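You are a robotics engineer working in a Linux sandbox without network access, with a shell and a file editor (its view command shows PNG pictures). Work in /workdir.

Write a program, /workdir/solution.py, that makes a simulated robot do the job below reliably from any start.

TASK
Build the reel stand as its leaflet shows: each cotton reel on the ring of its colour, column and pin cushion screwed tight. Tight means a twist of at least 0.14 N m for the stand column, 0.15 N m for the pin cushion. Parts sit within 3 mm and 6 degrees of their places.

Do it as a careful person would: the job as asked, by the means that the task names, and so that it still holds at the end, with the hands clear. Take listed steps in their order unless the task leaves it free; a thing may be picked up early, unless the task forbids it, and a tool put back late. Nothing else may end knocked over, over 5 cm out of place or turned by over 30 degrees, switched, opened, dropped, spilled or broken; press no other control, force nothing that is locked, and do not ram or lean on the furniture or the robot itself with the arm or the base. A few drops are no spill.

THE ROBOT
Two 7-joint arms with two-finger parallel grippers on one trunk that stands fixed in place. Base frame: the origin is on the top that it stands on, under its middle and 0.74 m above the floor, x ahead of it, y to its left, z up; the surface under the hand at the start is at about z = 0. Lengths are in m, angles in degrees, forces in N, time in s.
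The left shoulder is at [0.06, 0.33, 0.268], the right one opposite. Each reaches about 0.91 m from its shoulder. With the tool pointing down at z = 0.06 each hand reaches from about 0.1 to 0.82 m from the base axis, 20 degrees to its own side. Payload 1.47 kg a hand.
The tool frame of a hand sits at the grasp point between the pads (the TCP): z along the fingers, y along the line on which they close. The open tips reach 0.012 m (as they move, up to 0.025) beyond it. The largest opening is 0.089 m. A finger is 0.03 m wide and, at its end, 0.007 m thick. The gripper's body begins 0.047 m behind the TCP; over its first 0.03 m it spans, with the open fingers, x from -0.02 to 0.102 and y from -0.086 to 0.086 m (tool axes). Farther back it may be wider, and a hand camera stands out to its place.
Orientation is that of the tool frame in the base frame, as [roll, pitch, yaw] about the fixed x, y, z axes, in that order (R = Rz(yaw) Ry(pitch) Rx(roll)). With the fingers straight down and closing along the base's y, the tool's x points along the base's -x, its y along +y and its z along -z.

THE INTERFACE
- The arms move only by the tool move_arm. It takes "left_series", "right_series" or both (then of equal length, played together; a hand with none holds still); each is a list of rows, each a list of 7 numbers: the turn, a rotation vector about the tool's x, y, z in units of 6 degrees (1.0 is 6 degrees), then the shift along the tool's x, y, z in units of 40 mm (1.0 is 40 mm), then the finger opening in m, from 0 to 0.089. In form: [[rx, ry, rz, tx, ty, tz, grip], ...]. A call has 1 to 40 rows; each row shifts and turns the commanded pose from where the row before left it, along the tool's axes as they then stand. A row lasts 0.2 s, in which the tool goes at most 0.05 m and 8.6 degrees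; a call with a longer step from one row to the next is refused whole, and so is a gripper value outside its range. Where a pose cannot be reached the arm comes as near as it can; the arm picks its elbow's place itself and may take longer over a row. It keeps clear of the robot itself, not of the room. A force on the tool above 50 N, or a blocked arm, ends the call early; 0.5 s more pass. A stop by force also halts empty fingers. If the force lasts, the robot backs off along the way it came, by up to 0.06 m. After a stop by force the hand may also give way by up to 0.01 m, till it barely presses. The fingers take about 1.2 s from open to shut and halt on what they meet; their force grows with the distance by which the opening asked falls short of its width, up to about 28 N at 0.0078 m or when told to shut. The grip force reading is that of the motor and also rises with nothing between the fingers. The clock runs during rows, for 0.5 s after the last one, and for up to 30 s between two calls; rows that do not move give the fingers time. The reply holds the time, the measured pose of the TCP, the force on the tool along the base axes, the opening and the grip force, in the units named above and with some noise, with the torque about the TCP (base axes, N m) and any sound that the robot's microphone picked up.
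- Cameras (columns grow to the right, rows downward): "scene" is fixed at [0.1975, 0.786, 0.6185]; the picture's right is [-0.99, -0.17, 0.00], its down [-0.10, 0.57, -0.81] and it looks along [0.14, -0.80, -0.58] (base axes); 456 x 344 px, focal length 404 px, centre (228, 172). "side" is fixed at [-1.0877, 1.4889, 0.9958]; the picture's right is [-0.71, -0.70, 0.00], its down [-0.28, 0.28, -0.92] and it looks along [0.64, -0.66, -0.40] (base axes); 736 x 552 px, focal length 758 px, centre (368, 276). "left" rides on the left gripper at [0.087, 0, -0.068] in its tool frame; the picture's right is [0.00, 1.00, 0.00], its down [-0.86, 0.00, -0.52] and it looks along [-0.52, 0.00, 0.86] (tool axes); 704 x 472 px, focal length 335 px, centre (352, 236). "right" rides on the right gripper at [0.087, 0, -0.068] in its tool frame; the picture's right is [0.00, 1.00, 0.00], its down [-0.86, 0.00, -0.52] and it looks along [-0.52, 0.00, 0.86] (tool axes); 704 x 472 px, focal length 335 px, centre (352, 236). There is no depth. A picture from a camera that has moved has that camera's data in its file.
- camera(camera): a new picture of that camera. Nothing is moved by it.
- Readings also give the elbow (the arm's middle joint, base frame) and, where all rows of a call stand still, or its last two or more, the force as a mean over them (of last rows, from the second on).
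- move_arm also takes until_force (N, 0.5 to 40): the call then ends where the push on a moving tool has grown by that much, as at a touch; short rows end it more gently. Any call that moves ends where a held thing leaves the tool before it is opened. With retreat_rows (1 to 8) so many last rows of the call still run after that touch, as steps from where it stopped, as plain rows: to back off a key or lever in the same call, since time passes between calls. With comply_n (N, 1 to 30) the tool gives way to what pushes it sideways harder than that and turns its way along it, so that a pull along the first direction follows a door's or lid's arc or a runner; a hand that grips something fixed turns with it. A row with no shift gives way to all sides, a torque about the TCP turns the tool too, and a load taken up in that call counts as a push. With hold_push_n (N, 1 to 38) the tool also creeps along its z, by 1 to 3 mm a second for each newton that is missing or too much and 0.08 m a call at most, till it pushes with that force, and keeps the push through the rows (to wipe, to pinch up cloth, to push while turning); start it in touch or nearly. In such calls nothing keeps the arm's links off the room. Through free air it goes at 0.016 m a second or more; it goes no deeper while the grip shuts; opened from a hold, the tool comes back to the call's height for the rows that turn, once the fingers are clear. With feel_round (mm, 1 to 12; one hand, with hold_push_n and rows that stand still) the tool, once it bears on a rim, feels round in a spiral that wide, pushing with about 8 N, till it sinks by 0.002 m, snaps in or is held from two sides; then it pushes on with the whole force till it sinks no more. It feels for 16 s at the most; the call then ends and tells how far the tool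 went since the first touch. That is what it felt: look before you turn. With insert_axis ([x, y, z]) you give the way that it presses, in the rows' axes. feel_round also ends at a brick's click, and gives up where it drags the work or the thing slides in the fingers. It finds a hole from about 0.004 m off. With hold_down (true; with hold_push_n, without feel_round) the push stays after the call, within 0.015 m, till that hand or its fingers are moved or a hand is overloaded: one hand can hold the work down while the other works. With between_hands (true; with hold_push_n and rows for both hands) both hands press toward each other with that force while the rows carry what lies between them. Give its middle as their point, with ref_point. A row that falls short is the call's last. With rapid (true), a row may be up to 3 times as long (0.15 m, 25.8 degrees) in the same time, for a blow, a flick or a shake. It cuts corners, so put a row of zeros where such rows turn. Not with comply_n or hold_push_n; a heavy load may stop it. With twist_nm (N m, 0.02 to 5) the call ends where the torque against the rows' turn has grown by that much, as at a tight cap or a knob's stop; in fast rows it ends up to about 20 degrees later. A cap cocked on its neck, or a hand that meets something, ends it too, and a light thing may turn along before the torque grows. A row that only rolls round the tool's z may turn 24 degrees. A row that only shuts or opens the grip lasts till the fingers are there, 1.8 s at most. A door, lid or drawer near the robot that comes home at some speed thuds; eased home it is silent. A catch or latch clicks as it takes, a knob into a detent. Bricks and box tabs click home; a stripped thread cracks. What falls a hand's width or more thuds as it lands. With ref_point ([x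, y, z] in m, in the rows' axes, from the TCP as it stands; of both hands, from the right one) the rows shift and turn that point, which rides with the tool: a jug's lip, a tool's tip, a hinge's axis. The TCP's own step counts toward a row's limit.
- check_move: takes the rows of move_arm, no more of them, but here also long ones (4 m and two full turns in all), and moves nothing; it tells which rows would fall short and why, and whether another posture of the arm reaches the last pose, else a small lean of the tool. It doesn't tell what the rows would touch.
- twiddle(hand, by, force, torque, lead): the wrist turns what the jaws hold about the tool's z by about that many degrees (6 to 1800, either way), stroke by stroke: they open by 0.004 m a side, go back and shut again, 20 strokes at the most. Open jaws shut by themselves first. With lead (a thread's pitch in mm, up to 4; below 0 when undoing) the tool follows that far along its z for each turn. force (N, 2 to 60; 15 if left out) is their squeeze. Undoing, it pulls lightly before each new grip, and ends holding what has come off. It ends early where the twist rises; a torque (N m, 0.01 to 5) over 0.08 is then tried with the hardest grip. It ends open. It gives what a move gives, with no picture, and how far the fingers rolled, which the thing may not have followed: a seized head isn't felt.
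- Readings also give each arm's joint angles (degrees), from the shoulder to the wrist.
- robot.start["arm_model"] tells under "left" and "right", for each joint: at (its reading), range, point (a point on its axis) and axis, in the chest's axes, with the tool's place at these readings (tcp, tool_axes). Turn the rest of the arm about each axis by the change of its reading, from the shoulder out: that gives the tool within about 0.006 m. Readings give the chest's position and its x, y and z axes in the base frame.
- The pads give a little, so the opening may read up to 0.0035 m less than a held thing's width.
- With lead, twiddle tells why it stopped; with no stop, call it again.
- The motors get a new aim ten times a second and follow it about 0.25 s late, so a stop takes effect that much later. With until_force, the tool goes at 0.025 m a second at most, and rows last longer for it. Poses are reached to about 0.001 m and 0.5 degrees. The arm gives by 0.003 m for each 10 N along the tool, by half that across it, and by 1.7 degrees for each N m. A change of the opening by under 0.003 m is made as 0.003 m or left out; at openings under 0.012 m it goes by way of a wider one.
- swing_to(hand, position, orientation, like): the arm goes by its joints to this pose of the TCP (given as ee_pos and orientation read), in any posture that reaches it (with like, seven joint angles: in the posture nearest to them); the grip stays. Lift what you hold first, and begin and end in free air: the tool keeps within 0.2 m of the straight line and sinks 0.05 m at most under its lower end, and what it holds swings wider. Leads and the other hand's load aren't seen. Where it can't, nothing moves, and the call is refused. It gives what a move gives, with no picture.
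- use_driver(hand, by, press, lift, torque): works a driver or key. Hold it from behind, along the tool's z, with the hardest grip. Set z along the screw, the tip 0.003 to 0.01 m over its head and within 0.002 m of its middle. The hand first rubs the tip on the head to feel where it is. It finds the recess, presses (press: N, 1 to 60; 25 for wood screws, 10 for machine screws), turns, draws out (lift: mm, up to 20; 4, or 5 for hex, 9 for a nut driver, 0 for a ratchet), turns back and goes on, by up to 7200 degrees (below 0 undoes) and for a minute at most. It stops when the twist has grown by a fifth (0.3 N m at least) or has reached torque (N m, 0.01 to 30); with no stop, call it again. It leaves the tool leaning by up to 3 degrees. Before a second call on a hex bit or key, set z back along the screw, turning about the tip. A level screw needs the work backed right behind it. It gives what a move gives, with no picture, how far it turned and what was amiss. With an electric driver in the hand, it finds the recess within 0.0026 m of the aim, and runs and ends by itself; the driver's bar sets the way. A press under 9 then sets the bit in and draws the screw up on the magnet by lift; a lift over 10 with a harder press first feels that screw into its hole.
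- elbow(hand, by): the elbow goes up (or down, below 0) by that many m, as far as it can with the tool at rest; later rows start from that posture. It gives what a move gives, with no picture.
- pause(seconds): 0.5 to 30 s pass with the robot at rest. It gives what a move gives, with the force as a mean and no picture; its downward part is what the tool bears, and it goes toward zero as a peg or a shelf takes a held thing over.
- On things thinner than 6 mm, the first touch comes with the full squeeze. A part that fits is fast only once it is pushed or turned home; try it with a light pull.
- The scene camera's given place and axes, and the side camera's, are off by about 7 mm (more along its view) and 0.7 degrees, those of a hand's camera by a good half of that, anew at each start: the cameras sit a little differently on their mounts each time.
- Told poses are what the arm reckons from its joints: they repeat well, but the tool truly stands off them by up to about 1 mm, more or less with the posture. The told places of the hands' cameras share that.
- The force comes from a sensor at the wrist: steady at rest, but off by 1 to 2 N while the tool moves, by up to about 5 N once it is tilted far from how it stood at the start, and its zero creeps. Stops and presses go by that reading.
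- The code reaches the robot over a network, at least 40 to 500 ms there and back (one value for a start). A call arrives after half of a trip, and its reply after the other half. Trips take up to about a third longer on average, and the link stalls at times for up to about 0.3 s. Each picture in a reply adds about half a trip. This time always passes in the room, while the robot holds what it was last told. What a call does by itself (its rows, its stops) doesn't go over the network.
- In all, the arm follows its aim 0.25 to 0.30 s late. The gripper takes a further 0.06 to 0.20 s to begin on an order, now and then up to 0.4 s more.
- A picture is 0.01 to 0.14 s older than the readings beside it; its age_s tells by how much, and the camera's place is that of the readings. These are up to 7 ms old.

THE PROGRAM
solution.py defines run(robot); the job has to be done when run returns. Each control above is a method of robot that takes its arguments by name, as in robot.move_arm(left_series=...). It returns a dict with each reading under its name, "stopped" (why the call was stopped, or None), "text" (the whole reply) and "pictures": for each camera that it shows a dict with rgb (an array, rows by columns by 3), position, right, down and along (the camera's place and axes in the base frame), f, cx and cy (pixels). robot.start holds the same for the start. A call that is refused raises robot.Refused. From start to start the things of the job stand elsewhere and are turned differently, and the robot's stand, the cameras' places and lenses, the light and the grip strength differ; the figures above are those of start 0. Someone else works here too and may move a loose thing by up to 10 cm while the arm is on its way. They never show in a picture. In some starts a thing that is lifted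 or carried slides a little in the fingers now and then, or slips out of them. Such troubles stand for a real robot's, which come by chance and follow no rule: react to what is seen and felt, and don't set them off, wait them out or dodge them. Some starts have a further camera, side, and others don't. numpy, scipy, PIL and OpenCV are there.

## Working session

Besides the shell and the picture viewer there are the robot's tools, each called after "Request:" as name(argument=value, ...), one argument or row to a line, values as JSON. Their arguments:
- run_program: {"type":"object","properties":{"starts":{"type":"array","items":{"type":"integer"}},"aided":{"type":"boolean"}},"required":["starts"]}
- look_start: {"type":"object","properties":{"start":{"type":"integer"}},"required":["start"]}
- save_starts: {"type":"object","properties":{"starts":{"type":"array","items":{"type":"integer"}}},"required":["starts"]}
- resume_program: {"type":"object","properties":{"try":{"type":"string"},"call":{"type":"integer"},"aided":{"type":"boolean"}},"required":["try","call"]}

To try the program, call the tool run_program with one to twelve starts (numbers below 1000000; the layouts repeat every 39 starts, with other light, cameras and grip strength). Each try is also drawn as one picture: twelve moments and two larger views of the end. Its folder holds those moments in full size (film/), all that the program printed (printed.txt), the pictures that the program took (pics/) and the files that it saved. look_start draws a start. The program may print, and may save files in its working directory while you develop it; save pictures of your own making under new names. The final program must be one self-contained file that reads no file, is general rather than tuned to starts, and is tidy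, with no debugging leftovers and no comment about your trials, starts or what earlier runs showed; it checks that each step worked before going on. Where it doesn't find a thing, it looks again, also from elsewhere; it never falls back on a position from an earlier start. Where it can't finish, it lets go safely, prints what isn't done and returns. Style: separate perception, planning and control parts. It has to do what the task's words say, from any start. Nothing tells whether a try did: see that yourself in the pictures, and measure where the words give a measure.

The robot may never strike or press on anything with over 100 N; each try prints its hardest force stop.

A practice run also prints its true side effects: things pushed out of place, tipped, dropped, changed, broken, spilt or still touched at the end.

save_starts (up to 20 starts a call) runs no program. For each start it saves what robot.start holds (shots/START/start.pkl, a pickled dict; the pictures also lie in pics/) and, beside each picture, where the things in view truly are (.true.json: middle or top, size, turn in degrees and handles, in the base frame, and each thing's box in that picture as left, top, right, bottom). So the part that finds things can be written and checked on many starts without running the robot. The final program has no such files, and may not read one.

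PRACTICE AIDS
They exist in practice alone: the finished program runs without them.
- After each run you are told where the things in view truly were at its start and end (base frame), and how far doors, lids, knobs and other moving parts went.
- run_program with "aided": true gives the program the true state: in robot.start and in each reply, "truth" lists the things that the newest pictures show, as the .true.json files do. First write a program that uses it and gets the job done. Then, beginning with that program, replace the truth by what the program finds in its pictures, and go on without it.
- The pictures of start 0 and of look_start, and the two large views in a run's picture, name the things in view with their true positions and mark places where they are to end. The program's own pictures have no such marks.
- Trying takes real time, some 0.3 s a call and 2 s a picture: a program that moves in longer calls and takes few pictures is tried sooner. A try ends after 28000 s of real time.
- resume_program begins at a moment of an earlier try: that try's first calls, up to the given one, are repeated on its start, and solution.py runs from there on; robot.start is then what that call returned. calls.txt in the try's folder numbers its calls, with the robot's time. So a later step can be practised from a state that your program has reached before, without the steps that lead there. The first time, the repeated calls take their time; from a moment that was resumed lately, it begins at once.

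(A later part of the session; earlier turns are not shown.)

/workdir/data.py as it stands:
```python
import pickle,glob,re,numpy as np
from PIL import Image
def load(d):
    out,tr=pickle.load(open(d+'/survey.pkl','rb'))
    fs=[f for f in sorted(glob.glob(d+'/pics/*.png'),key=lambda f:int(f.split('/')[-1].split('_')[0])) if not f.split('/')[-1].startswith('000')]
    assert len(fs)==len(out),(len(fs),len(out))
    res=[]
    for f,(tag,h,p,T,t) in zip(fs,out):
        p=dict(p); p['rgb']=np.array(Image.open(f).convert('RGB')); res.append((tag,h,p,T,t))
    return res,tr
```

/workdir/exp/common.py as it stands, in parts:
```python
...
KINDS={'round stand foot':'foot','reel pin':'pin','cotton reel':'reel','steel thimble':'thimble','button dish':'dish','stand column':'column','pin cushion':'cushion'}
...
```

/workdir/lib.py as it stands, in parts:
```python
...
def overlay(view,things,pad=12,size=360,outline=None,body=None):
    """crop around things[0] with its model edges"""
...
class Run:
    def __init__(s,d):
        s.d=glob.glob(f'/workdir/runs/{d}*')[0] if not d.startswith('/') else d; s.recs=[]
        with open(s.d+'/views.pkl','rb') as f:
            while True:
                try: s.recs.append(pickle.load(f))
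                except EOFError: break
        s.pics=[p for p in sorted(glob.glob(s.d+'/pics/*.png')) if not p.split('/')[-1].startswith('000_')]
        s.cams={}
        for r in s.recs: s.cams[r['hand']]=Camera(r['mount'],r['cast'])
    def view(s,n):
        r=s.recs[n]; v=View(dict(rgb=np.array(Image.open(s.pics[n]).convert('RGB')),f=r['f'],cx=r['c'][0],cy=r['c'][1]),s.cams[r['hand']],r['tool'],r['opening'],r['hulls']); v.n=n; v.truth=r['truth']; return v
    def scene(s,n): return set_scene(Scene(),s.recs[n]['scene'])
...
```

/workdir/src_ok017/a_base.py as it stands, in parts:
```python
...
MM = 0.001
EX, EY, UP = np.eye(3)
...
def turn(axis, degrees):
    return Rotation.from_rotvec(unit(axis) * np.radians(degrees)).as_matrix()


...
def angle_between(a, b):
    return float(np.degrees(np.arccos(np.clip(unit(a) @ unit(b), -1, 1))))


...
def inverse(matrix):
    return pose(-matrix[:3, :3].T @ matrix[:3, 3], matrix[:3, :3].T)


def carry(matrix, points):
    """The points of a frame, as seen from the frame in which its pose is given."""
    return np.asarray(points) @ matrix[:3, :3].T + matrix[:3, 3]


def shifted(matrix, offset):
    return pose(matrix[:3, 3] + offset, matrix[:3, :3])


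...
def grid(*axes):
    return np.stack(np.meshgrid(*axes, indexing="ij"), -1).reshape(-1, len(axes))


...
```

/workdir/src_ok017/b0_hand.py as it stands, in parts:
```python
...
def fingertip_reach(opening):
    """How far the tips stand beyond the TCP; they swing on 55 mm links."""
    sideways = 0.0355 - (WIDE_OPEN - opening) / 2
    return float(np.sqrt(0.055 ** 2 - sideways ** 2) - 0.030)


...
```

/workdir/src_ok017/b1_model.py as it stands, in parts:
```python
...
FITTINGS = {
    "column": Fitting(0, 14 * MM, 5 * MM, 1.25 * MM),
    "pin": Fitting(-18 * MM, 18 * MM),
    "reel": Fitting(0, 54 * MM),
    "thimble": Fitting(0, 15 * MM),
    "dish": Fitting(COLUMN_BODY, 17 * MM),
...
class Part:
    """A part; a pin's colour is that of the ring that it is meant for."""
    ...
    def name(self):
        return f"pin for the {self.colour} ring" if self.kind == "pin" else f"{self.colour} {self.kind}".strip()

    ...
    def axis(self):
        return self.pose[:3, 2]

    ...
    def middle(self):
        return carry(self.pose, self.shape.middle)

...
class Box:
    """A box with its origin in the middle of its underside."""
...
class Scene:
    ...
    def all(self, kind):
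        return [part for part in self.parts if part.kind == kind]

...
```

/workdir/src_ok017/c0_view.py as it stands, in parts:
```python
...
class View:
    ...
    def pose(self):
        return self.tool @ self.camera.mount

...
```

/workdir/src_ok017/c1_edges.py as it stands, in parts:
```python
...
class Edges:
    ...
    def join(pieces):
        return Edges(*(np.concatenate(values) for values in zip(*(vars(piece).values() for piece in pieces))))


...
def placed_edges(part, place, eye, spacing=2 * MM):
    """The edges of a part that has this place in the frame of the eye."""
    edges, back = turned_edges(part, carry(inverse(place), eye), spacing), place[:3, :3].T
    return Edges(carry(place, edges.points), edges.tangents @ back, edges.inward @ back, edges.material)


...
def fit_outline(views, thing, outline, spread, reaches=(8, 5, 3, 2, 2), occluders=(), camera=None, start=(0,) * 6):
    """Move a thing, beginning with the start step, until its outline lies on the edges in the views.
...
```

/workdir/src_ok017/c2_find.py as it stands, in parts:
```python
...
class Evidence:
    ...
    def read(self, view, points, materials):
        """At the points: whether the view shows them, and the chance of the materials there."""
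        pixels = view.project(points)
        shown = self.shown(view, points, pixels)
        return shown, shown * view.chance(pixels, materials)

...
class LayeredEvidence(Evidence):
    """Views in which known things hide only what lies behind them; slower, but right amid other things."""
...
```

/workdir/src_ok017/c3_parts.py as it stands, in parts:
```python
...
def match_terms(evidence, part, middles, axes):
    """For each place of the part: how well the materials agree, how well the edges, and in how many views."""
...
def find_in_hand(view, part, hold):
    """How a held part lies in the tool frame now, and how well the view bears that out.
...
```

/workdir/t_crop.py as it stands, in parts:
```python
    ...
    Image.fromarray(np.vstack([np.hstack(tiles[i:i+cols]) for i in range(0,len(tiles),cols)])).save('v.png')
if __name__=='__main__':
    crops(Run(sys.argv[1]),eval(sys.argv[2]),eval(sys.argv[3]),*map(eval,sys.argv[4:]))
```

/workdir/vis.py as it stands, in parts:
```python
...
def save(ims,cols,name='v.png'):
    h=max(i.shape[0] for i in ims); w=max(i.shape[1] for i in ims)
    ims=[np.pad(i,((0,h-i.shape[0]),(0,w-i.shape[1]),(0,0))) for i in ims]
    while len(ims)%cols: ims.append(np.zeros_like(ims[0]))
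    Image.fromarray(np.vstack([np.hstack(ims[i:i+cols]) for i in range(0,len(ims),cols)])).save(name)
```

```bash
cd /workdir && export OMP_NUM_THREADS=1 OPENBLAS_NUM_THREADS=1 && sed -n '/PLAN pin for the red/,$p' runs/018_start36/log.txt | head -24 | cut -c1-210; echo ...; grep -n "red ring" runs/018_start36/log.txt | sed -n '12,40p' | cut -c1-190; echo; sed -n '/PLAN thimble/,$p' runs/018_start36/log.txt | head -14 | cut -c1-200
```

```text
  316 c117 p29 PLAN pin for the red ring (421.7,137.6,49.0) t0 az82 -> (None, 'left', 'cost 0.2 lean 0 open 0.022') dt 0
  320 c120 p30 confirmed pin for the red ring err(-1.2,1.0,0.0) tilt 0/0 m 0.54
  328 c123 p30 shut left (420.7,137.6,89.4) op 0.0079
  332 c127 p31 inhand pin for the red ring 30 shift (-0.4,-0.1,1.6) ang 0.5 m 0.69 err(-0.2,0.3,-1.6) tilt 0/0 | before err(-0.5,-0.1,0.0) tilt 0/0
  332 c127 p31 foot [30] (342.1,15.3,29.0) yaw -2.0 sup 0.83 n 236 err(0.1,0.3,-1.0) tilt 0/0 
  338 c130 p32 inhand pin for the red ring 31 shift (-0.5,0.0,2.4) ang 1.6 m 0.71 err(0.3,1.1,-3.8) tilt 2/1 | before err(0.2,0.6,-1.5) tilt 0/1
  338 c130 p32 foot [31] (342.0,15.2,29.0) yaw -2.0 sup 0.82 n 218 err(-0.0,0.2,-1.0) tilt 0/0 
  343 c132 p32   reply left ['until_force'] (316.9,62.8,111.3) op 0.0079 F [-0.2  0.2  0.8] stopped in row 11 (left hand): TOUCH
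  360 c133 p32   reply left ['hold_push_n', 'feel_round', 'insert_axis'] (316.5,61.5,108.2) op 0.0076 F [ 2.1 -1.3  6.1] the left tool went since the first touch: [-0.0011, -0.001, -0.0033]
  360 c133 p32 press_home False z over seat (0.4,-2.8,10.9)
  364 c137 p33 inhand pin for the red ring 32 shift (-1.5,-0.1,-1.6) ang 2.5 m 0.69 err(0.5,1.1,-5.6) tilt 2/0 | before err(-0.0,-0.4,-7.1) tilt 0/0
  364 c137 p33 foot [32] (342.2,15.0,29.0) yaw -2.1 sup 0.85 n 211 err(0.2,0.0,-1.0) tilt 0/0 
  369 c139 p33   reply left ['until_force'] (317.0,63.1,107.7) op 0.0076 F [-0.1  0.3  0.9] stopped in row 13 (left hand): TOUCH
  386 c140 p33   reply left ['hold_push_n', 'feel_round', 'insert_axis'] (312.2,62.9,104.5) op 0.0076 F [ 1.6 -2.   8.9] the left tool went since the first touch: [-0.0051, 0.0004, -0.0034]
  386 c140 p33 press_home False z over seat (-4.0,-1.6,8.7)
  390 c144 p34 inhand pin for the red ring 33 shift (-1.1,-0.2,-1.7) ang 1.3 m 0.68 err(0.6,2.5,-7.4) tilt 1/3 | before err(0.1,1.3,-9.0) tilt 0/3
  390 c144 p34 foot [33] (342.3,15.1,29.0) yaw -2.1 sup 0.84 n 222 err(0.3,0.1,-1.0) tilt 0/0 
  396 c146 p34   reply left ['until_force'] (316.9,62.0,104.3) op 0.0076 F [0.1 0.1 0.7] stopped in row 14 (left hand): TOUCH
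  413 c147 p34   reply left ['hold_push_n', 'feel_round', 'insert_axis'] (311.4,61.0,101.1) op 0.0076 F [ 0.7 -2.5  9.7] the left tool went since the first touch: [-0.0059, -0.0008, -0.003]
  413 c147 p34 press_home False z over seat (-4.8,-3.6,6.9)
  413 c147 p34 RECOVER Setback('it does not go onto its mate') ['mount', 'fit', 'insert']
  426 c150 p34   reply left ['until_force'] (309.7,61.9,101.2) op 0.0076 F [0.2 0.  0.4] stopped in row 40 (left hand): TOUCH
  431 c153 p34 PLAN pin for the yellow ring (422.2,178.0,49.0) t0 az90 -> (None, 'left', 'cost 0.3 lean 0 open 0.022') dt 0
  434 c156 p35 confirmed pin for the yellow ring err(-0.4,0.4,0.0) tilt 0/0 m 0.47
...
120:  657 c270 p56 is_home pin for the red ring False
122:  667 c279 p59 onmate pin for the red ring [56, 57, 58] off (101.1,78.4,-4.3) m 0.23 err(50.2,77.5,-4.3) tilt 0/0
123:  667 c279 p59 is_home pin for the red ring False
125:  677 c287 p61 find pin for the red ring [59, 60] (294.6,91.8,31.3) m 0.69 err(1.6,-3.2,2.3) tilt 118/119
126:  684 c293 p63 find pin for the red ring [61, 62] (294.1,93.0,30.0) m 0.73 err(1.1,-2.0,1.0) tilt 119/119
127:  684 c293 p63 PLAN pin for the red ring (294.1,93.0,30.0) t119 az111 -> (90, 'right', 'cost 4.4 lean 90 open 0.022') dt 6
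128:  693 c296 p64 confirmed pin for the red ring err(0.2,0.2,-0.4) tilt 119/119 m 0.69
132:  735 c313 p66 find pin for the red ring [64, 65] (293.6,95.2,29.4) m 0.62 err(0.6,-1.8,1.4) tilt 71/118
133:  735 c313 p66 PLAN pin for the red ring (293.6,95.2,29.4) t71 az-68 -> None dt 6
135:  750 c320 p68 find pin for the red ring [66, 67] (292.7,97.1,28.4) m 0.78 err(-0.3,0.1,0.4) tilt 62/118
136:  750 c320 p68 PLAN pin for the red ring (292.7,97.1,28.4) t62 az-69 -> (None, 'right', 'cost 9.8 lean 61 open 0.022') dt 6
137:  759 c323 p69 confirmed pin for the red ring err(-0.2,0.2,0.4) tilt 62/118 m 0.74
139:  773 c331 p70 inhand pin for the red ring 69 shift (0.0,-0.2,0.6) ang 0.2 m 0.53 err(0.7,-0.0,-0.4) tilt 0/180 | before err(0.3,0.3,-0.1) tilt 0/180
143:  803 c344 p72 find pin for the red ring [70, 71] (334.1,53.4,46.8) m 0.44 err(17.1,-9.6,-6.2) tilt 103/180
144:  803 c344 p72 onmate pin for the red ring [70, 71] off (0.1,-0.0,-0.7) m 0.69 err(0.4,-0.3,-0.7) tilt 0/180
145:  803 c344 p72 onmate pin for the red ring [70, 71] off (0.1,-0.0,-0.7) m 0.69 err(0.4,-0.3,-0.7) tilt 0/180
146:  803 c344 p72 is_home pin for the red ring True

 1074 c496 p104 PLAN thimble (492.5,-109.9,9.2) t91 az5 -> (90, 'right', 'cost 2.8 lean 90 open 0.033') dt 3
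 1081 c499 p105 confirmed thimble err(0.4,-0.0,-0.7) tilt 91/90 m 0.62
 1087 c501 p105   reply right ['until_force'] (492.8,-110.4,33.7) op 0.0328 F [-0.4  0.4  2.1] stopped in row 15 (right hand): TOUCH
 1087 c501 p105 RECOVER Setback('the fingers met something on their way down') ['mount', 'take', 'close_on', 'go_round']
 1098 c509 p107 find thimble [105, 106] (492.1,-109.9,9.7) m 0.63 err(0.1,0.1,-0.3) tilt 90/90
 1098 c509 p107 PLAN thimble (492.1,-109.9,9.7) t90 az5 -> (90, 'left', 'cost 4.1 lean 98 open 0.033') dt 3
 1112 c515 p108 confirmed thimble err(0.2,0.1,-0.2) tilt 91/90 m 0.58
 1118 c517 p108   reply left ['until_force'] (490.1,-109.2,35.6) op 0.0320 F [-0.8  0.1  1.9] stopped in row 15 (left hand): TOUCH
 1118 c517 p108 RECOVER Setback('the fingers met something on their way down') ['mount', 'take', 'close_on', 'go_round']
 1144 c529 p110 find thimble [108, 109] (492.5,-110.0,9.4) m 0.67 err(0.5,0.0,-0.6) tilt 90/90
 1144 c529 p110 PLAN thimble (492.5,-110.0,9.4) t90 az5 -> (90, 'right', 'cost 5.3 lean 90 open 0.033') dt 3
 1150 c532 p111 confirmed thimble err(0.5,-0.0,-0.5) tilt 90/90 m 0.62
 1156 c534 p111   reply right ['until_force'] (492.6,-110.0,33.9) op 0.0320 F [-0.4  0.6  1.1] stopped in row 15 (right hand): TOUCH
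 1156 c534 p111 RECOVER Setback('the fingers met something on their way down') ['mount', 'take', 'close_on', 'go_round']
```

```bash
cd /workdir && export OMP_NUM_THREADS=1 OPENBLAS_NUM_THREADS=1 && cat > t_hold.py <<'E'
from lib import *
def tile(R,n,size=520):
    r=R.recs[n]; v=R.view(n); sc=R.scene(n); p=sc.parts[r['load']]
    hold,m=find_in_hand(v,p,r['hold'])
    a=replace(p,pose=v.tool@r['hold']); b=replace(p,pose=v.tool@hold)
    return [overlay(v,[a],size=size),overlay(v,[b],size=size)]
if __name__=='__main__':
    R=Run('018_start36'); R2=Run('017_start14')
    v=R.view(104); sc=R.scene(104); th=sc.all('thimble')[0]
    im=overlay(v,[th],pad=70,size=520)
    Image.fromarray(np.vstack([np.hstack(tile(R,31)+[im]),np.hstack(tile(R2,62)+[overlay(R.view(103),[th],pad=70,size=520)])])).save('v.png')
    print(carry(inverse(sc.board.pose),th.middle),carry(inverse(sc.leaflet.pose),th.middle))
E
python3 t_hold.py
```

```text
[ 0.1545 -0.1199  0.0092] [-0.0265 -0.1055  0.0092]
```

View /workdir/v.png

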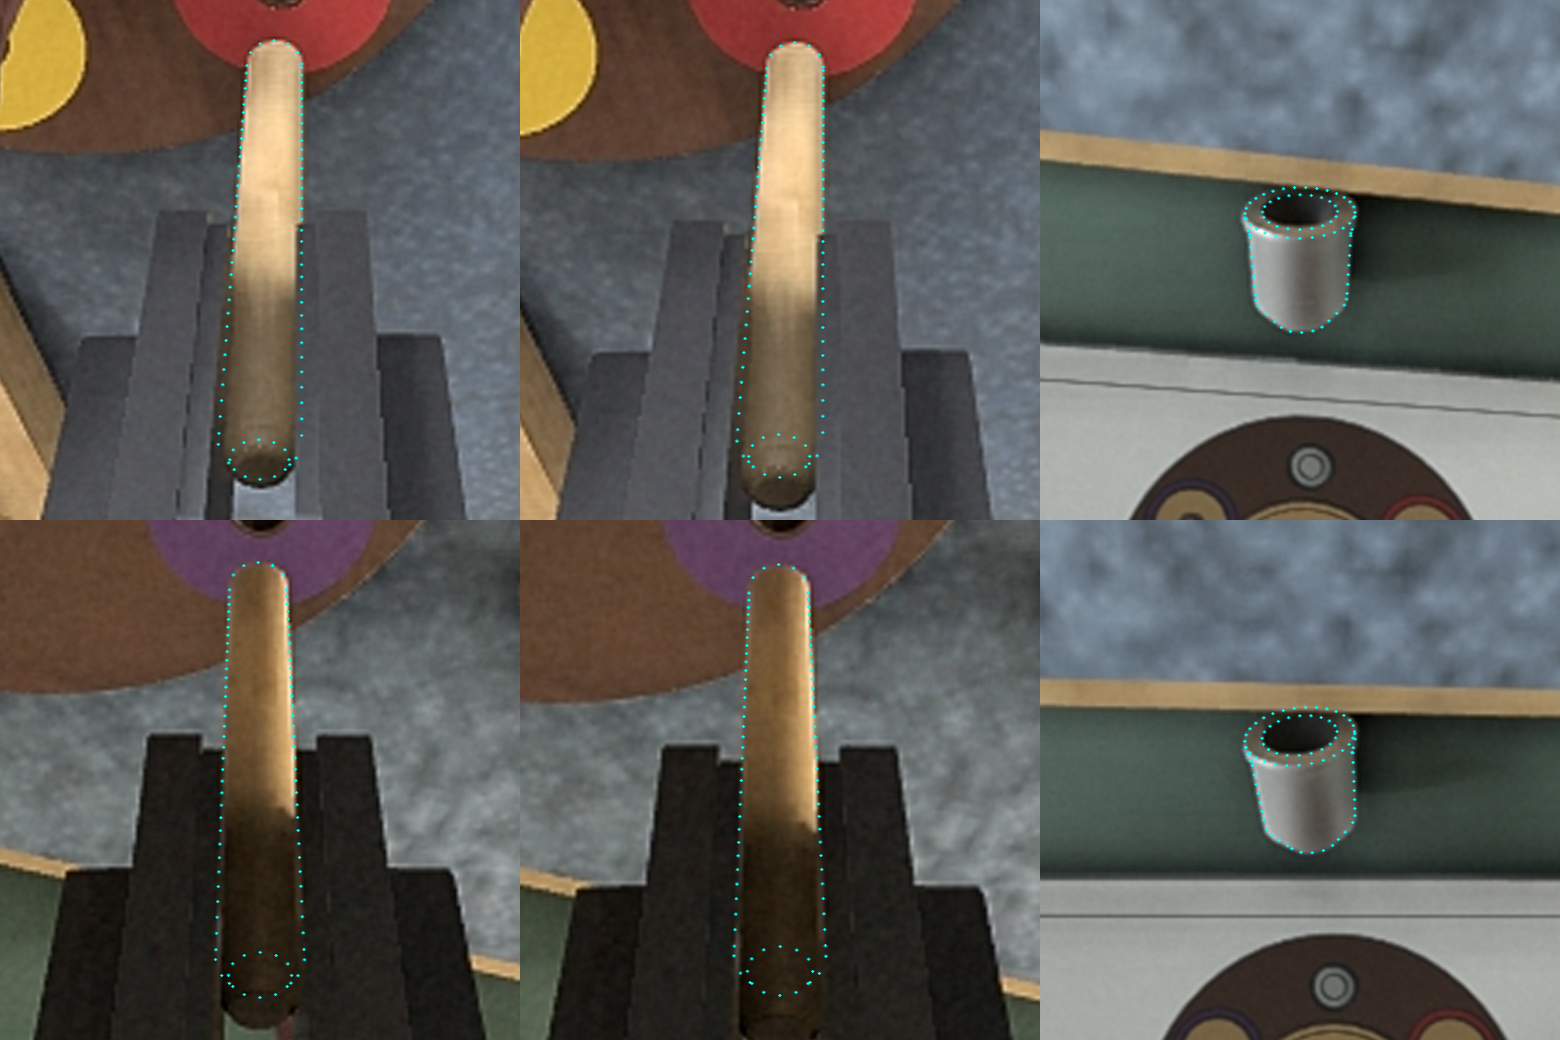

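```bash
cd /workdir && export OMP_NUM_THREADS=1 OPENBLAS_NUM_THREADS=1 && cat > t_slide.py <<'E'
from lib import *
rows=[]
for d in sorted(glob.glob('runs/01[678]_start*')):
    R=Run('/workdir/'+d); prev=None
    for r in R.recs:
        if r['load'] is None or r['load']==-1: prev=None; continue
        k,_,c,_=r['scene']['parts'][r['load']]
        first=prev is None
        if first: h0=r['hold']
        prev=r
        p=Part(k,r['tool']@h0,c); T=[t for t in r['truth'] if KINDS.get(t['name'])==k]
        if not T: continue
        t=min(T,key=lambda t:np.linalg.norm(np.array(t['centre'])-p.middle))
        e=(np.array(t['centre'])-p.middle)@r['tool'][:3,:3]*1000
        tt=t['tilt'] if k not in('pin','reel') else min(t['tilt'],180-t['tilt']); pt=p.tilt if k not in('pin','reel') else min(p.tilt,180-p.tilt)
        rows.append((d[5:],r['n'],k,first,e,tt-pt,angle_between(h0[:3,2],-UP)))
pickle.dump(rows,open('slides.pkl','wb'))
F=[r for r in rows if r[3]]
print(len(F))
for k in FITTINGS:
    E=np.array([r[4] for r in F if r[2]==k]); print(k,len(E),'median',np.median(E,0).round(1),'mad',(1.48*np.median(abs(E-np.median(E,0)),0)).round(1))
for r in F:
    if np.linalg.norm(r[4])>2.6 or abs(r[5])>2.5: print(r[0],r[1],r[2],r[4].round(1),'dtilt %.0f lean %.0f'%r[5:])
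E
python3 t_slide.py
```

```text
432
column 50 median [ 0.2  0.  -0.1] mad [0.5 0.4 0.6]
pin 144 median [-0.1 -0.1  0. ] mad [0.7 0.4 0.4]
reel 162 median [ 0.1 -0.  -0.2] mad [0.5 0.4 0.5]
thimble 24 median [-0.   0.1  0.1] mad [0.5 0.4 0.6]
dish 24 median [ 0.  -0.1 -0.5] mad [0.5 0.3 0.3]
cushion 28 median [-0.3 -0.1 -1. ] mad [0.5 0.5 0.4]
016_start3 49 pin [-3.4 -0.4  0.4] dtilt 1 lean 0
016_start3 113 cushion [-0.5 -0.4 -0. ] dtilt -3 lean 119
016_start3 117 cushion [-0.3 -0.1 -0.8] dtilt 3 lean 32
017_start12 116 dish [ 0.5 -0.2 10.1] dtilt -0 lean 0
017_start18 67 reel [-1.2 -0.4 -0.5] dtilt 3 lean 46
017_start23 113 cushion [ 7.3  3.  -0.6] dtilt 47 lean 32
017_start8 63 reel [-11.3  -0.3   3.5] dtilt 63 lean 53
017_start8 118 cushion [ 1.6  0.7 -1.6] dtilt 3 lean 0
018_start28 35 column [-1.8  0.5  2.8] dtilt 1 lean 45
018_start28 39 column [0.2 0.6 3.1] dtilt 0 lean 0
018_start28 63 pin [1.1 1.2 2.7] dtilt 2 lean 61
018_start28 76 pin [3.1 0.2 7.6] dtilt -0 lean 45
018_start28 83 pin [ 0.  -0.4  3.9] dtilt 0 lean 0
018_start28 92 pin [0.6 0.2 3.2] dtilt 0 lean 0
018_start28 119 pin [-2.  -0.1  2.3] dtilt -0 lean 45
018_start36 53 pin [ -6.7  -0.3 -17.7] dtilt 75 lean 38
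018_start37 76 pin [ 3.8 -0.7 -0.6] dtilt 5 lean 0
018_start37 123 pin [-2.7 -0.8  0.9] dtilt -1 lean 90
```

```bash
cd /workdir && python3 - <<'E'
import glob,re
for d in sorted(glob.glob('runs/01[678]_start*')):
    L=open(d+'/log.txt').read().split('\n'); name=''
    for i,l in enumerate(L):
        m=re.search(r'inhand (\w+ ?\w*)',l)
        if m: name=m.group(1); e=re.search(r'err\(.*?\)',l); e=e and e.group(0)
        if "'feel_round'" in l and not d.endswith('start28'):
            print(d[5:],name[:10],e,'went',re.search(r'touch: (\[.*?\])',l).group(1) if 'touch:' in l else '',re.sub('.*stopped','',l)[:45] if 'stopped' in l else '-',L[i+1].split('press_home')[-1].replace('z over seat',''))
E
```

```text
016_start15 pin for err(-0.1,-1.0,0.6) went [-0.0019, 0.003, -0.0017] -  True  (-0.6,0.3,-0.9)
016_start3 pin for err(-1.4,0.5,1.4) went [-0.0033, 0.0019, -0.0026]  in row 6 (left hand): it sank and bears agai  True  (-1.9,-0.5,0.6)
016_start3 yellow ree err(-1.7,-1.9,-1.3) went [0.0, 0.0002, -0.0529]  in row 6 (right hand): it sank and bears aga  True  (1.9,2.3,-1.0)
016_start4 pin for err(0.4,0.0,-1.2) went [-0.0015, 0.0037, -0.0015] -  True  (-0.4,0.8,-2.3)
016_start4 green reel err(-1.1,-0.2,-0.7) went [0.0003, -0.0027, -0.0001] -  False  (2.0,-1.1,52.5)
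016_start6 pin for err(0.2,-0.5,-0.9) went [0.0011, 0.0006, -0.0041] -  True  (2.6,-0.5,-4.5)
016_start6 cushion 13 err(-0.2,-1.1,-1.5) went [-0.0009, 0.0, -0.0058]  in row 6 (right hand): it sank and bears aga  True  (-0.6,-0.2,4.6)
016_start7 pin for err(0.0,-0.3,-0.6) went [0.0012, 0.0003, -0.0019] -  True  (1.2,-0.1,-2.5)
017_start10 pin for err(-1.4,-0.1,-1.9) went [-0.0003, -0.0011, -0.0161]  in row 6 (right hand): it sank and bears aga  True  (-0.2,0.6,-1.9)
017_start10 purple ree err(-1.1,2.2,-1.7) went [-0.0024, -0.0047, -0.0017] -  False  (-5.9,-0.1,49.6)
017_start10 purple ree err(-1.0,2.9,-2.9) went [-0.0044, 0.0027, -0.0002] -  False  (-0.7,3.7,50.5)
017_start10 cushion 11 err(0.1,-0.5,-0.5) went [0.0001, -0.0005, 0.0]  in row 6 (right hand): it sank and bears aga  True  (-0.4,-0.3,5.6)
017_start12 pin for err(-0.1,0.7,-1.2) went [-0.0001, 0.0017, -0.0026] -  True  (0.6,0.0,-3.8)
017_start14 pin for err(0.0,-0.4,-1.1) went [-0.0003, 0.0014, -0.0032] -  True  (0.5,1.5,-4.2)
017_start14 pin for err(-0.6,-0.1,-5.1) went [-0.0018, -0.0014, -0.0035] -  False  (-1.5,-2.3,8.7)
017_start14 pin for err(-1.7,-0.1,-10.0) went [0.0029, -0.0043, -0.003] -  False  (4.3,-5.8,4.9)
017_start18 pin for err(0.3,-0.1,-0.0) went [0.0012, 0.0018, -0.002] -  True  (1.9,3.6,-2.1)
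017_start23 column 27 err(-0.2,0.4,-1.1) went [-0.0013, 0.0003, -0.0091]  in row 6 (right hand): it sank and bears aga  True  (0.2,0.7,4.2)
017_start23 cushion 12 err(-0.5,0.1,-0.7) went [0.0, -0.0005, 0.0]  in row 6 (right hand): it sank and bears aga  True  (-0.2,-0.2,5.2)
017_start5 pin for err(-1.8,-1.4,-4.5) went [0.0002, -0.0025, -0.0029] -  False  (2.2,0.7,10.9)
017_start5 pin for err(-2.2,-1.3,-4.7) went [-0.0031, 0.0003, -0.0194]  in row 6 (right hand): it sank and bears aga  True  (-1.4,-1.0,-6.4)
017_start8 column 32 err(-0.0,1.2,-0.3) went [-0.0048, 0.0023, -0.0003] -  True  (2.8,5.0,3.8)
017_start8 pin for err(0.6,0.1,-2.7) went [0.0012, -0.0038, -0.0013]  in row 6 (right hand): it sank and bears aga  True  (-1.8,-1.8,-3.9)
017_start8 pin for err(0.6,-0.8,-0.0) went [0.0017, 0.0029, -0.0006]  in row 6 (left hand): it sank and bears agai  True  (0.7,-2.5,-1.0)
018_start19 pin for err(-0.1,-0.5,-0.4) went [-0.0044, -0.0031, -0.0028] -  True  (-1.0,1.6,-3.5)
018_start30 pin for err(0.4,-0.8,-0.2) went [0.0012, 0.0003, -0.0019] -  True  (1.9,1.3,-2.7)
018_start30 pin for err(0.1,-0.2,-0.4) went [0.0001, -0.0008, -0.0163]  in row 6 (right hand): it sank and bears aga  True  (1.6,0.0,-0.2)
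018_start30 purple ree err(1.1,1.3,-2.0) went [-0.0037, 0.0004, -0.053]  in row 6 (left hand): it sank and bears agai  True  (-3.1,-2.4,-1.9)
018_start31 pin for err(-1.3,-0.3,-1.6) went [0.0005, -0.0006, -0.0164]  in row 6 (right hand): it sank and bears aga  True  (0.6,0.3,-1.1)
018_start36 pin for err(0.3,1.1,-3.8) went [-0.0011, -0.001, -0.0033] -  False  (0.4,-2.8,10.9)
018_start36 pin for err(0.5,1.1,-5.6) went [-0.0051, 0.0004, -0.0034] -  False  (-4.0,-1.6,8.7)
018_start36 pin for err(0.6,2.5,-7.4) went [-0.0059, -0.0008, -0.003] -  False  (-4.8,-3.6,6.9)
018_start36 pin for err(-0.1,1.2,-4.2) went [-0.0019, -0.0006, -0.0209]  in row 6 (left hand): it sank and bears agai  True  (0.7,-1.3,-7.0)
018_start37 column 61 err(0.3,1.0,-0.7) went [0.0004, 0.0011, -0.0088]  in row 6 (left hand): it sank and bears agai  True  (-0.5,-0.9,4.7)
018_start37 pin for err(3.0,2.1,-7.8) went [0.0012, 0.0023, -0.0032] -  False  (-0.1,-1.8,6.8)
018_start37 pin for err(3.5,2.2,-11.3) went [0.0001, -0.0059, -0.0032] -  False  (-4.7,3.9,3.6)
018_start37 pin for err(4.1,2.6,-12.7) went [0.0035, -0.005, -0.0026] -  False  (-7.5,1.4,2.6)
018_start37 pin for err(2.0,-0.4,-2.1) went [-0.001, -0.0005, -0.0034] -  False  (-1.4,-0.2,12.4)
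018_start37 pin for err(2.9,-0.5,-6.2) went [-0.0048, -0.0051, -0.0031] -  False  (-2.2,5.3,8.5)
018_start37 pin for err(2.1,-0.5,-8.4) went [0.0, -0.0059, -0.005] -  False  (-5.2,2.7,4.3)
```

```bash
cd /workdir && export OMP_NUM_THREADS=1 OPENBLAS_NUM_THREADS=1 && cat > t_inhand.py <<'E'
"""scores of the firm and the loose in-hand fits, with true holds and with made-up slides"""
from lib import *
S=[r for r in pickle.load(open('slides.pkl','rb')) if r[3] and 'start28' not in r[0] and np.linalg.norm(r[4])<2.2 and abs(r[5])<2.5]
rng=np.random.default_rng(0); out=[]; runs={}
S=[r for r in S if r[2] not in('reel','pin') or rng.random()<0.5][int(sys.argv[1])::2]
def fits(view,part,hold):
    pinch=pose([0,0,fingertip_reach(view.opening)-10*MM]); place,pads=inverse(pinch)@hold,Box(view.tool@pinch,np.zeros(3)); down=-UP@view.tool[:3,:3]
    loose=[1.2+3*abs(down[0]),0.4,1.2+3*abs(down[2]),0.7,3,0.7]; res=[]
    for spread,slide,swivel in [([0.6,0.4,0.2,0.5,0.7,0.5],0,0)]+[(loose,a,b) for a,b in grid([0,5,11],[0,-7,7,-18,18])]:
        fit=fit_outline([view],pads,lambda _,eye:placed_edges(part,place,eye),spread,(5,3,2,2),start=[slide*down[0],0,slide*down[2],0,swivel,0])
        trial=replace(part,pose=fit.pose@place); c,e,_=match_terms(LayeredEvidence([view],()),trial,trial.middle[None],trial.axis[None])
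        res.append((inverse(view.tool)@trial.pose,c[0],e[0],fit.support,fit.strain))
    return res
for d,n,k,*_ in S:
    if d not in runs: runs={d:Run(d)}
    R=runs[d]; r=R.recs[n]; v=R.view(n); p=R.scene(n).parts[r['load']]; h=r['hold']; down=-UP@v.tool[:3,:3]
    pinch=pose([0,0,fingertip_reach(v.opening)-10*MM]); case=dict(d=d,n=n,k=k,true=h,down=down,fits={})
    for name,(sl,sw) in dict(none=(0,0),s3=(3,0),s8=(8,0),w4=(0,rng.choice([-4,4])),w12=(0,rng.choice([-12,12]))).items():
        h2=shifted(pinch@pose(rotation=turn(EY,sw))@inverse(pinch)@h,-sl*MM*down)
        case['fits'][name]=fits(v,p,h2)
    out.append(case)
pickle.dump(out,open(f'inhand{sys.argv[1]}.pkl','wb'))
E
(python3 t_inhand.py 0 &); timeout 560 python3 t_inhand.py 1; sleep 10; ls -la inhand*
```

```text
Traceback (most recent call last):
  File "/workdir/t_inhand.py", line 16, in <module>
    R=runs[d]; r=R.recs[n]; v=R.view(n); p=R.scene(n).parts[r['load']]; h=r['hold']; down=-UP@v.tool[:3,:3]
                                           ~~~~~~~~~~~~~~~~^^^^^^^^^^^
TypeError: list indices must be integers or slices, not NoneType
Traceback (most recent call last):
  File "/workdir/t_inhand.py", line 16, in <module>
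    R=runs[d]; r=R.recs[n]; v=R.view(n); p=R.scene(n).parts[r['load']]; h=r['hold']; down=-UP@v.tool[:3,:3]
                                           ~~~~~~~~~~~~~~~~^^^^^^^^^^^
TypeError: list indices must be integers or slices, not NoneType
ls: cannot access 'inhand*': No such file or directory
```

```bash
cd /workdir && export OMP_NUM_THREADS=1 OPENBLAS_NUM_THREADS=1
sed -i "s#s.d=glob.glob(f'/workdir/runs/{d}\*')\[0\] if#s.d=f'/workdir/runs/{d}' if#" lib.py && (python3 t_inhand.py 0 &); timeout 560 python3 t_inhand.py 1; sleep 10; ls -la inhand*
```

```text
-rw-r--r-- 1 agent agent 2213910 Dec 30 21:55 inhand0.pkl
-rw-r--r-- 1 agent agent 2196056 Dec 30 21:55 inhand1.pkl
```

```bash
cd /workdir && export OMP_NUM_THREADS=1 OPENBLAS_NUM_THREADS=1 && cat > t_inhand2.py <<'E'
from lib import *
C=sum((pickle.load(open(f'inhand{i}.pkl','rb')) for i in (0,1)),[])
def err(c,name,h):
    ref=c['fits']['none'][0][0]; d=(h-ref)[:3,3]*1000; z=d@c['down']; return np.linalg.norm(d-z*c['down']),abs(z)
def choose(F,wc,we,ws,margin):
    s=np.array([wc*c+we*e+ws*sup-0.03*st*(i>0) for i,(h,c,e,sup,st) in enumerate(F)]); s[0]+=margin
    return F[s.argmax()][0]
for k in FITTINGS:
    cs=[c for c in C if c['k']==k]; d=np.array([(c['fits']['none'][0][0]-c['true'])[:3,3]*1000 for c in cs])
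    print(k,len(cs),'firm shift',d.mean(0).round(2),d.std(0).round(2),'judge min %.2f'%min((c['fits']['none'][0][1]+c['fits']['none'][0][2])/2 for c in cs))
    for w in ((.5,.5,0,-9),(.5,.5,0,0.04),(.5,.5,0,0.08),(0.2,.4,0.4,0.04),(0,.5,0.5,0.04),(0,0,1,0.05)):
        row=[]
        for name in ('none','s3','s8','w4','w12'):
            E=np.array([err(c,name,choose(c['fits'][name],*w)) for c in cs]); row.append('%s %3.0f%%/%3.0f%%'%(name,100*(E[:,0]>1.2).mean(),100*(E[:,1]>2).mean()))
        print('  ',w,' '.join(row))
E
python3 t_inhand2.py
```

```text
column 48 firm shift [0.11 0.01 0.  ] [0.28 0.28 0.13] judge min -0.03
   (0.5, 0.5, 0, -9) none   6%/  0% s3   8%/  6% s8  12%/ 10% w4  31%/  2% w12  58%/ 23%
   (0.5, 0.5, 0, 0.04) none   0%/  0% s3   8%/ 40% s8   4%/ 25% w4  65%/  4% w12  79%/ 17%
   (0.5, 0.5, 0, 0.08) none   0%/  0% s3   6%/ 81% s8   2%/ 50% w4  73%/  8% w12  85%/ 17%
   (0.2, 0.4, 0.4, 0.04) none   0%/  0% s3   4%/  8% s8   8%/  8% w4  38%/  2% w12  56%/ 10%
   (0, 0.5, 0.5, 0.04) none   4%/  0% s3   4%/  8% s8  10%/  8% w4  31%/  0% w12  52%/ 12%
   (0, 0, 1, 0.05) none   4%/  0% s3   6%/ 10% s8   8%/ 10% w4  38%/  2% w12  54%/ 10%
pin 55 firm shift [-0.09 -0.02 -0.  ] [0.28 0.14 0.02] judge min 0.06
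   (0.5, 0.5, 0, -9) none  18%/  9% s3  29%/ 24% s8  27%/ 45% w4  47%/ 36% w12  96%/ 44%
   (0.5, 0.5, 0, 0.04) none   2%/  0% s3   5%/ 93% s8   9%/ 65% w4  51%/ 24% w12  98%/ 18%
   (0.5, 0.5, 0, 0.08) none   0%/  0% s3   0%/100% s8   0%/ 95% w4  78%/ 16% w12  96%/ 18%
   (0.2, 0.4, 0.4, 0.04) none   5%/  0% s3   7%/ 45% s8  20%/ 47% w4  40%/ 27% w12  96%/ 22%
   (0, 0.5, 0.5, 0.04) none   9%/  2% s3   9%/ 42% s8  25%/ 44% w4  35%/ 22% w12  96%/ 24%
   (0, 0, 1, 0.05) none   9%/  2% s3  13%/ 42% s8  22%/ 44% w4  42%/ 18% w12  96%/ 29%
reel 73 firm shift [ 0.04  0.04 -0.  ] [0.28 0.08 0.06] judge min -0.06
   (0.5, 0.5, 0, -9) none  10%/ 10% s3  19%/ 16% s8  16%/ 22% w4  41%/ 11% w12  63%/ 16%
   (0.5, 0.5, 0, 0.04) none   3%/  3% s3  16%/ 26% s8  14%/ 23% w4  78%/  4% w12  66%/  8%
   (0.5, 0.5, 0, 0.08) none   1%/  1% s3  14%/ 32% s8  14%/ 25% w4  93%/  1% w12  78%/ 10%
   (0.2, 0.4, 0.4, 0.04) none   1%/  1% s3  14%/ 23% s8  12%/ 22% w4  48%/  4% w12  49%/  7%
   (0, 0.5, 0.5, 0.04) none   1%/  1% s3  11%/ 22% s8  11%/ 22% w4  48%/  4% w12  49%/  7%
   (0, 0, 1, 0.05) none   3%/  3% s3  15%/ 23% s8  10%/ 23% w4  44%/  5% w12  51%/  7%
thimble 24 firm shift [0.16 0.   0.01] [0.33 0.06 0.04] judge min 0.32
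   (0.5, 0.5, 0, -9) none   0%/  0% s3   0%/ 12% s8  54%/ 42% w4   0%/  0% w12  92%/  4%
   (0.5, 0.5, 0, 0.04) none   0%/  0% s3   0%/ 17% s8  54%/ 46% w4  29%/  0% w12  96%/  4%
   (0.5, 0.5, 0, 0.08) none   0%/  0% s3   0%/ 21% s8  50%/ 54% w4  29%/  0% w12  96%/  4%
   (0.2, 0.4, 0.4, 0.04) none   0%/  0% s3   4%/ 12% s8  62%/ 50% w4  12%/  0% w12  96%/  4%
   (0, 0.5, 0.5, 0.04) none   0%/  0% s3   4%/ 12% s8  58%/ 50% w4  12%/  0% w12  92%/  0%
   (0, 0, 1, 0.05) none   0%/  0% s3   4%/ 12% s8  54%/ 46% w4  12%/  0% w12  92%/  4%
dish 23 firm shift [-0.33  0.03 -0.  ] [0.31 0.08 0.08] judge min 0.66
   (0.5, 0.5, 0, -9) none   0%/  0% s3  17%/ 13% s8  26%/ 48% w4   0%/  0% w12   4%/  0%
   (0.5, 0.5, 0, 0.04) none   0%/  0% s3  13%/ 22% s8  26%/ 48% w4   0%/  0% w12  13%/  0%
   (0.5, 0.5, 0, 0.08) none   0%/  0% s3  30%/ 39% s8  22%/ 48% w4   0%/  0% w12  26%/  0%
   (0.2, 0.4, 0.4, 0.04) none   0%/  0% s3  26%/ 26% s8  30%/ 48% w4   0%/  0% w12   9%/  0%
   (0, 0.5, 0.5, 0.04) none   0%/  0% s3  30%/ 30% s8  26%/ 52% w4   0%/  0% w12   9%/  0%
   (0, 0, 1, 0.05) none   0%/  0% s3  43%/ 52% s8  30%/ 52% w4   0%/  0% w12  17%/  0%
cushion 24 firm shift [ 0.04 -0.04  0.02] [0.32 0.11 0.1 ] judge min 0.42
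   (0.5, 0.5, 0, -9) none   0%/  0% s3  12%/  4% s8   4%/  4% w4  42%/  0% w12  92%/  8%
   (0.5, 0.5, 0, 0.04) none   0%/  0% s3  17%/ 12% s8   4%/  4% w4  92%/  4% w12 100%/  8%
   (0.5, 0.5, 0, 0.08) none   0%/  0% s3  21%/ 21% s8   4%/  8% w4  96%/  4% w12 100%/  8%
   (0.2, 0.4, 0.4, 0.04) none   0%/  0% s3   8%/  8% s8   0%/  4% w4  75%/  4% w12  96%/ 29%
   (0, 0.5, 0.5, 0.04) none   0%/  0% s3   8%/  4% s8   0%/  4% w4  67%/  4% w12  88%/ 25%
   (0, 0, 1, 0.05) none   4%/  0% s3   8%/  4% s8   0%/  8% w4  71%/ 12% w12  96%/ 38%
```

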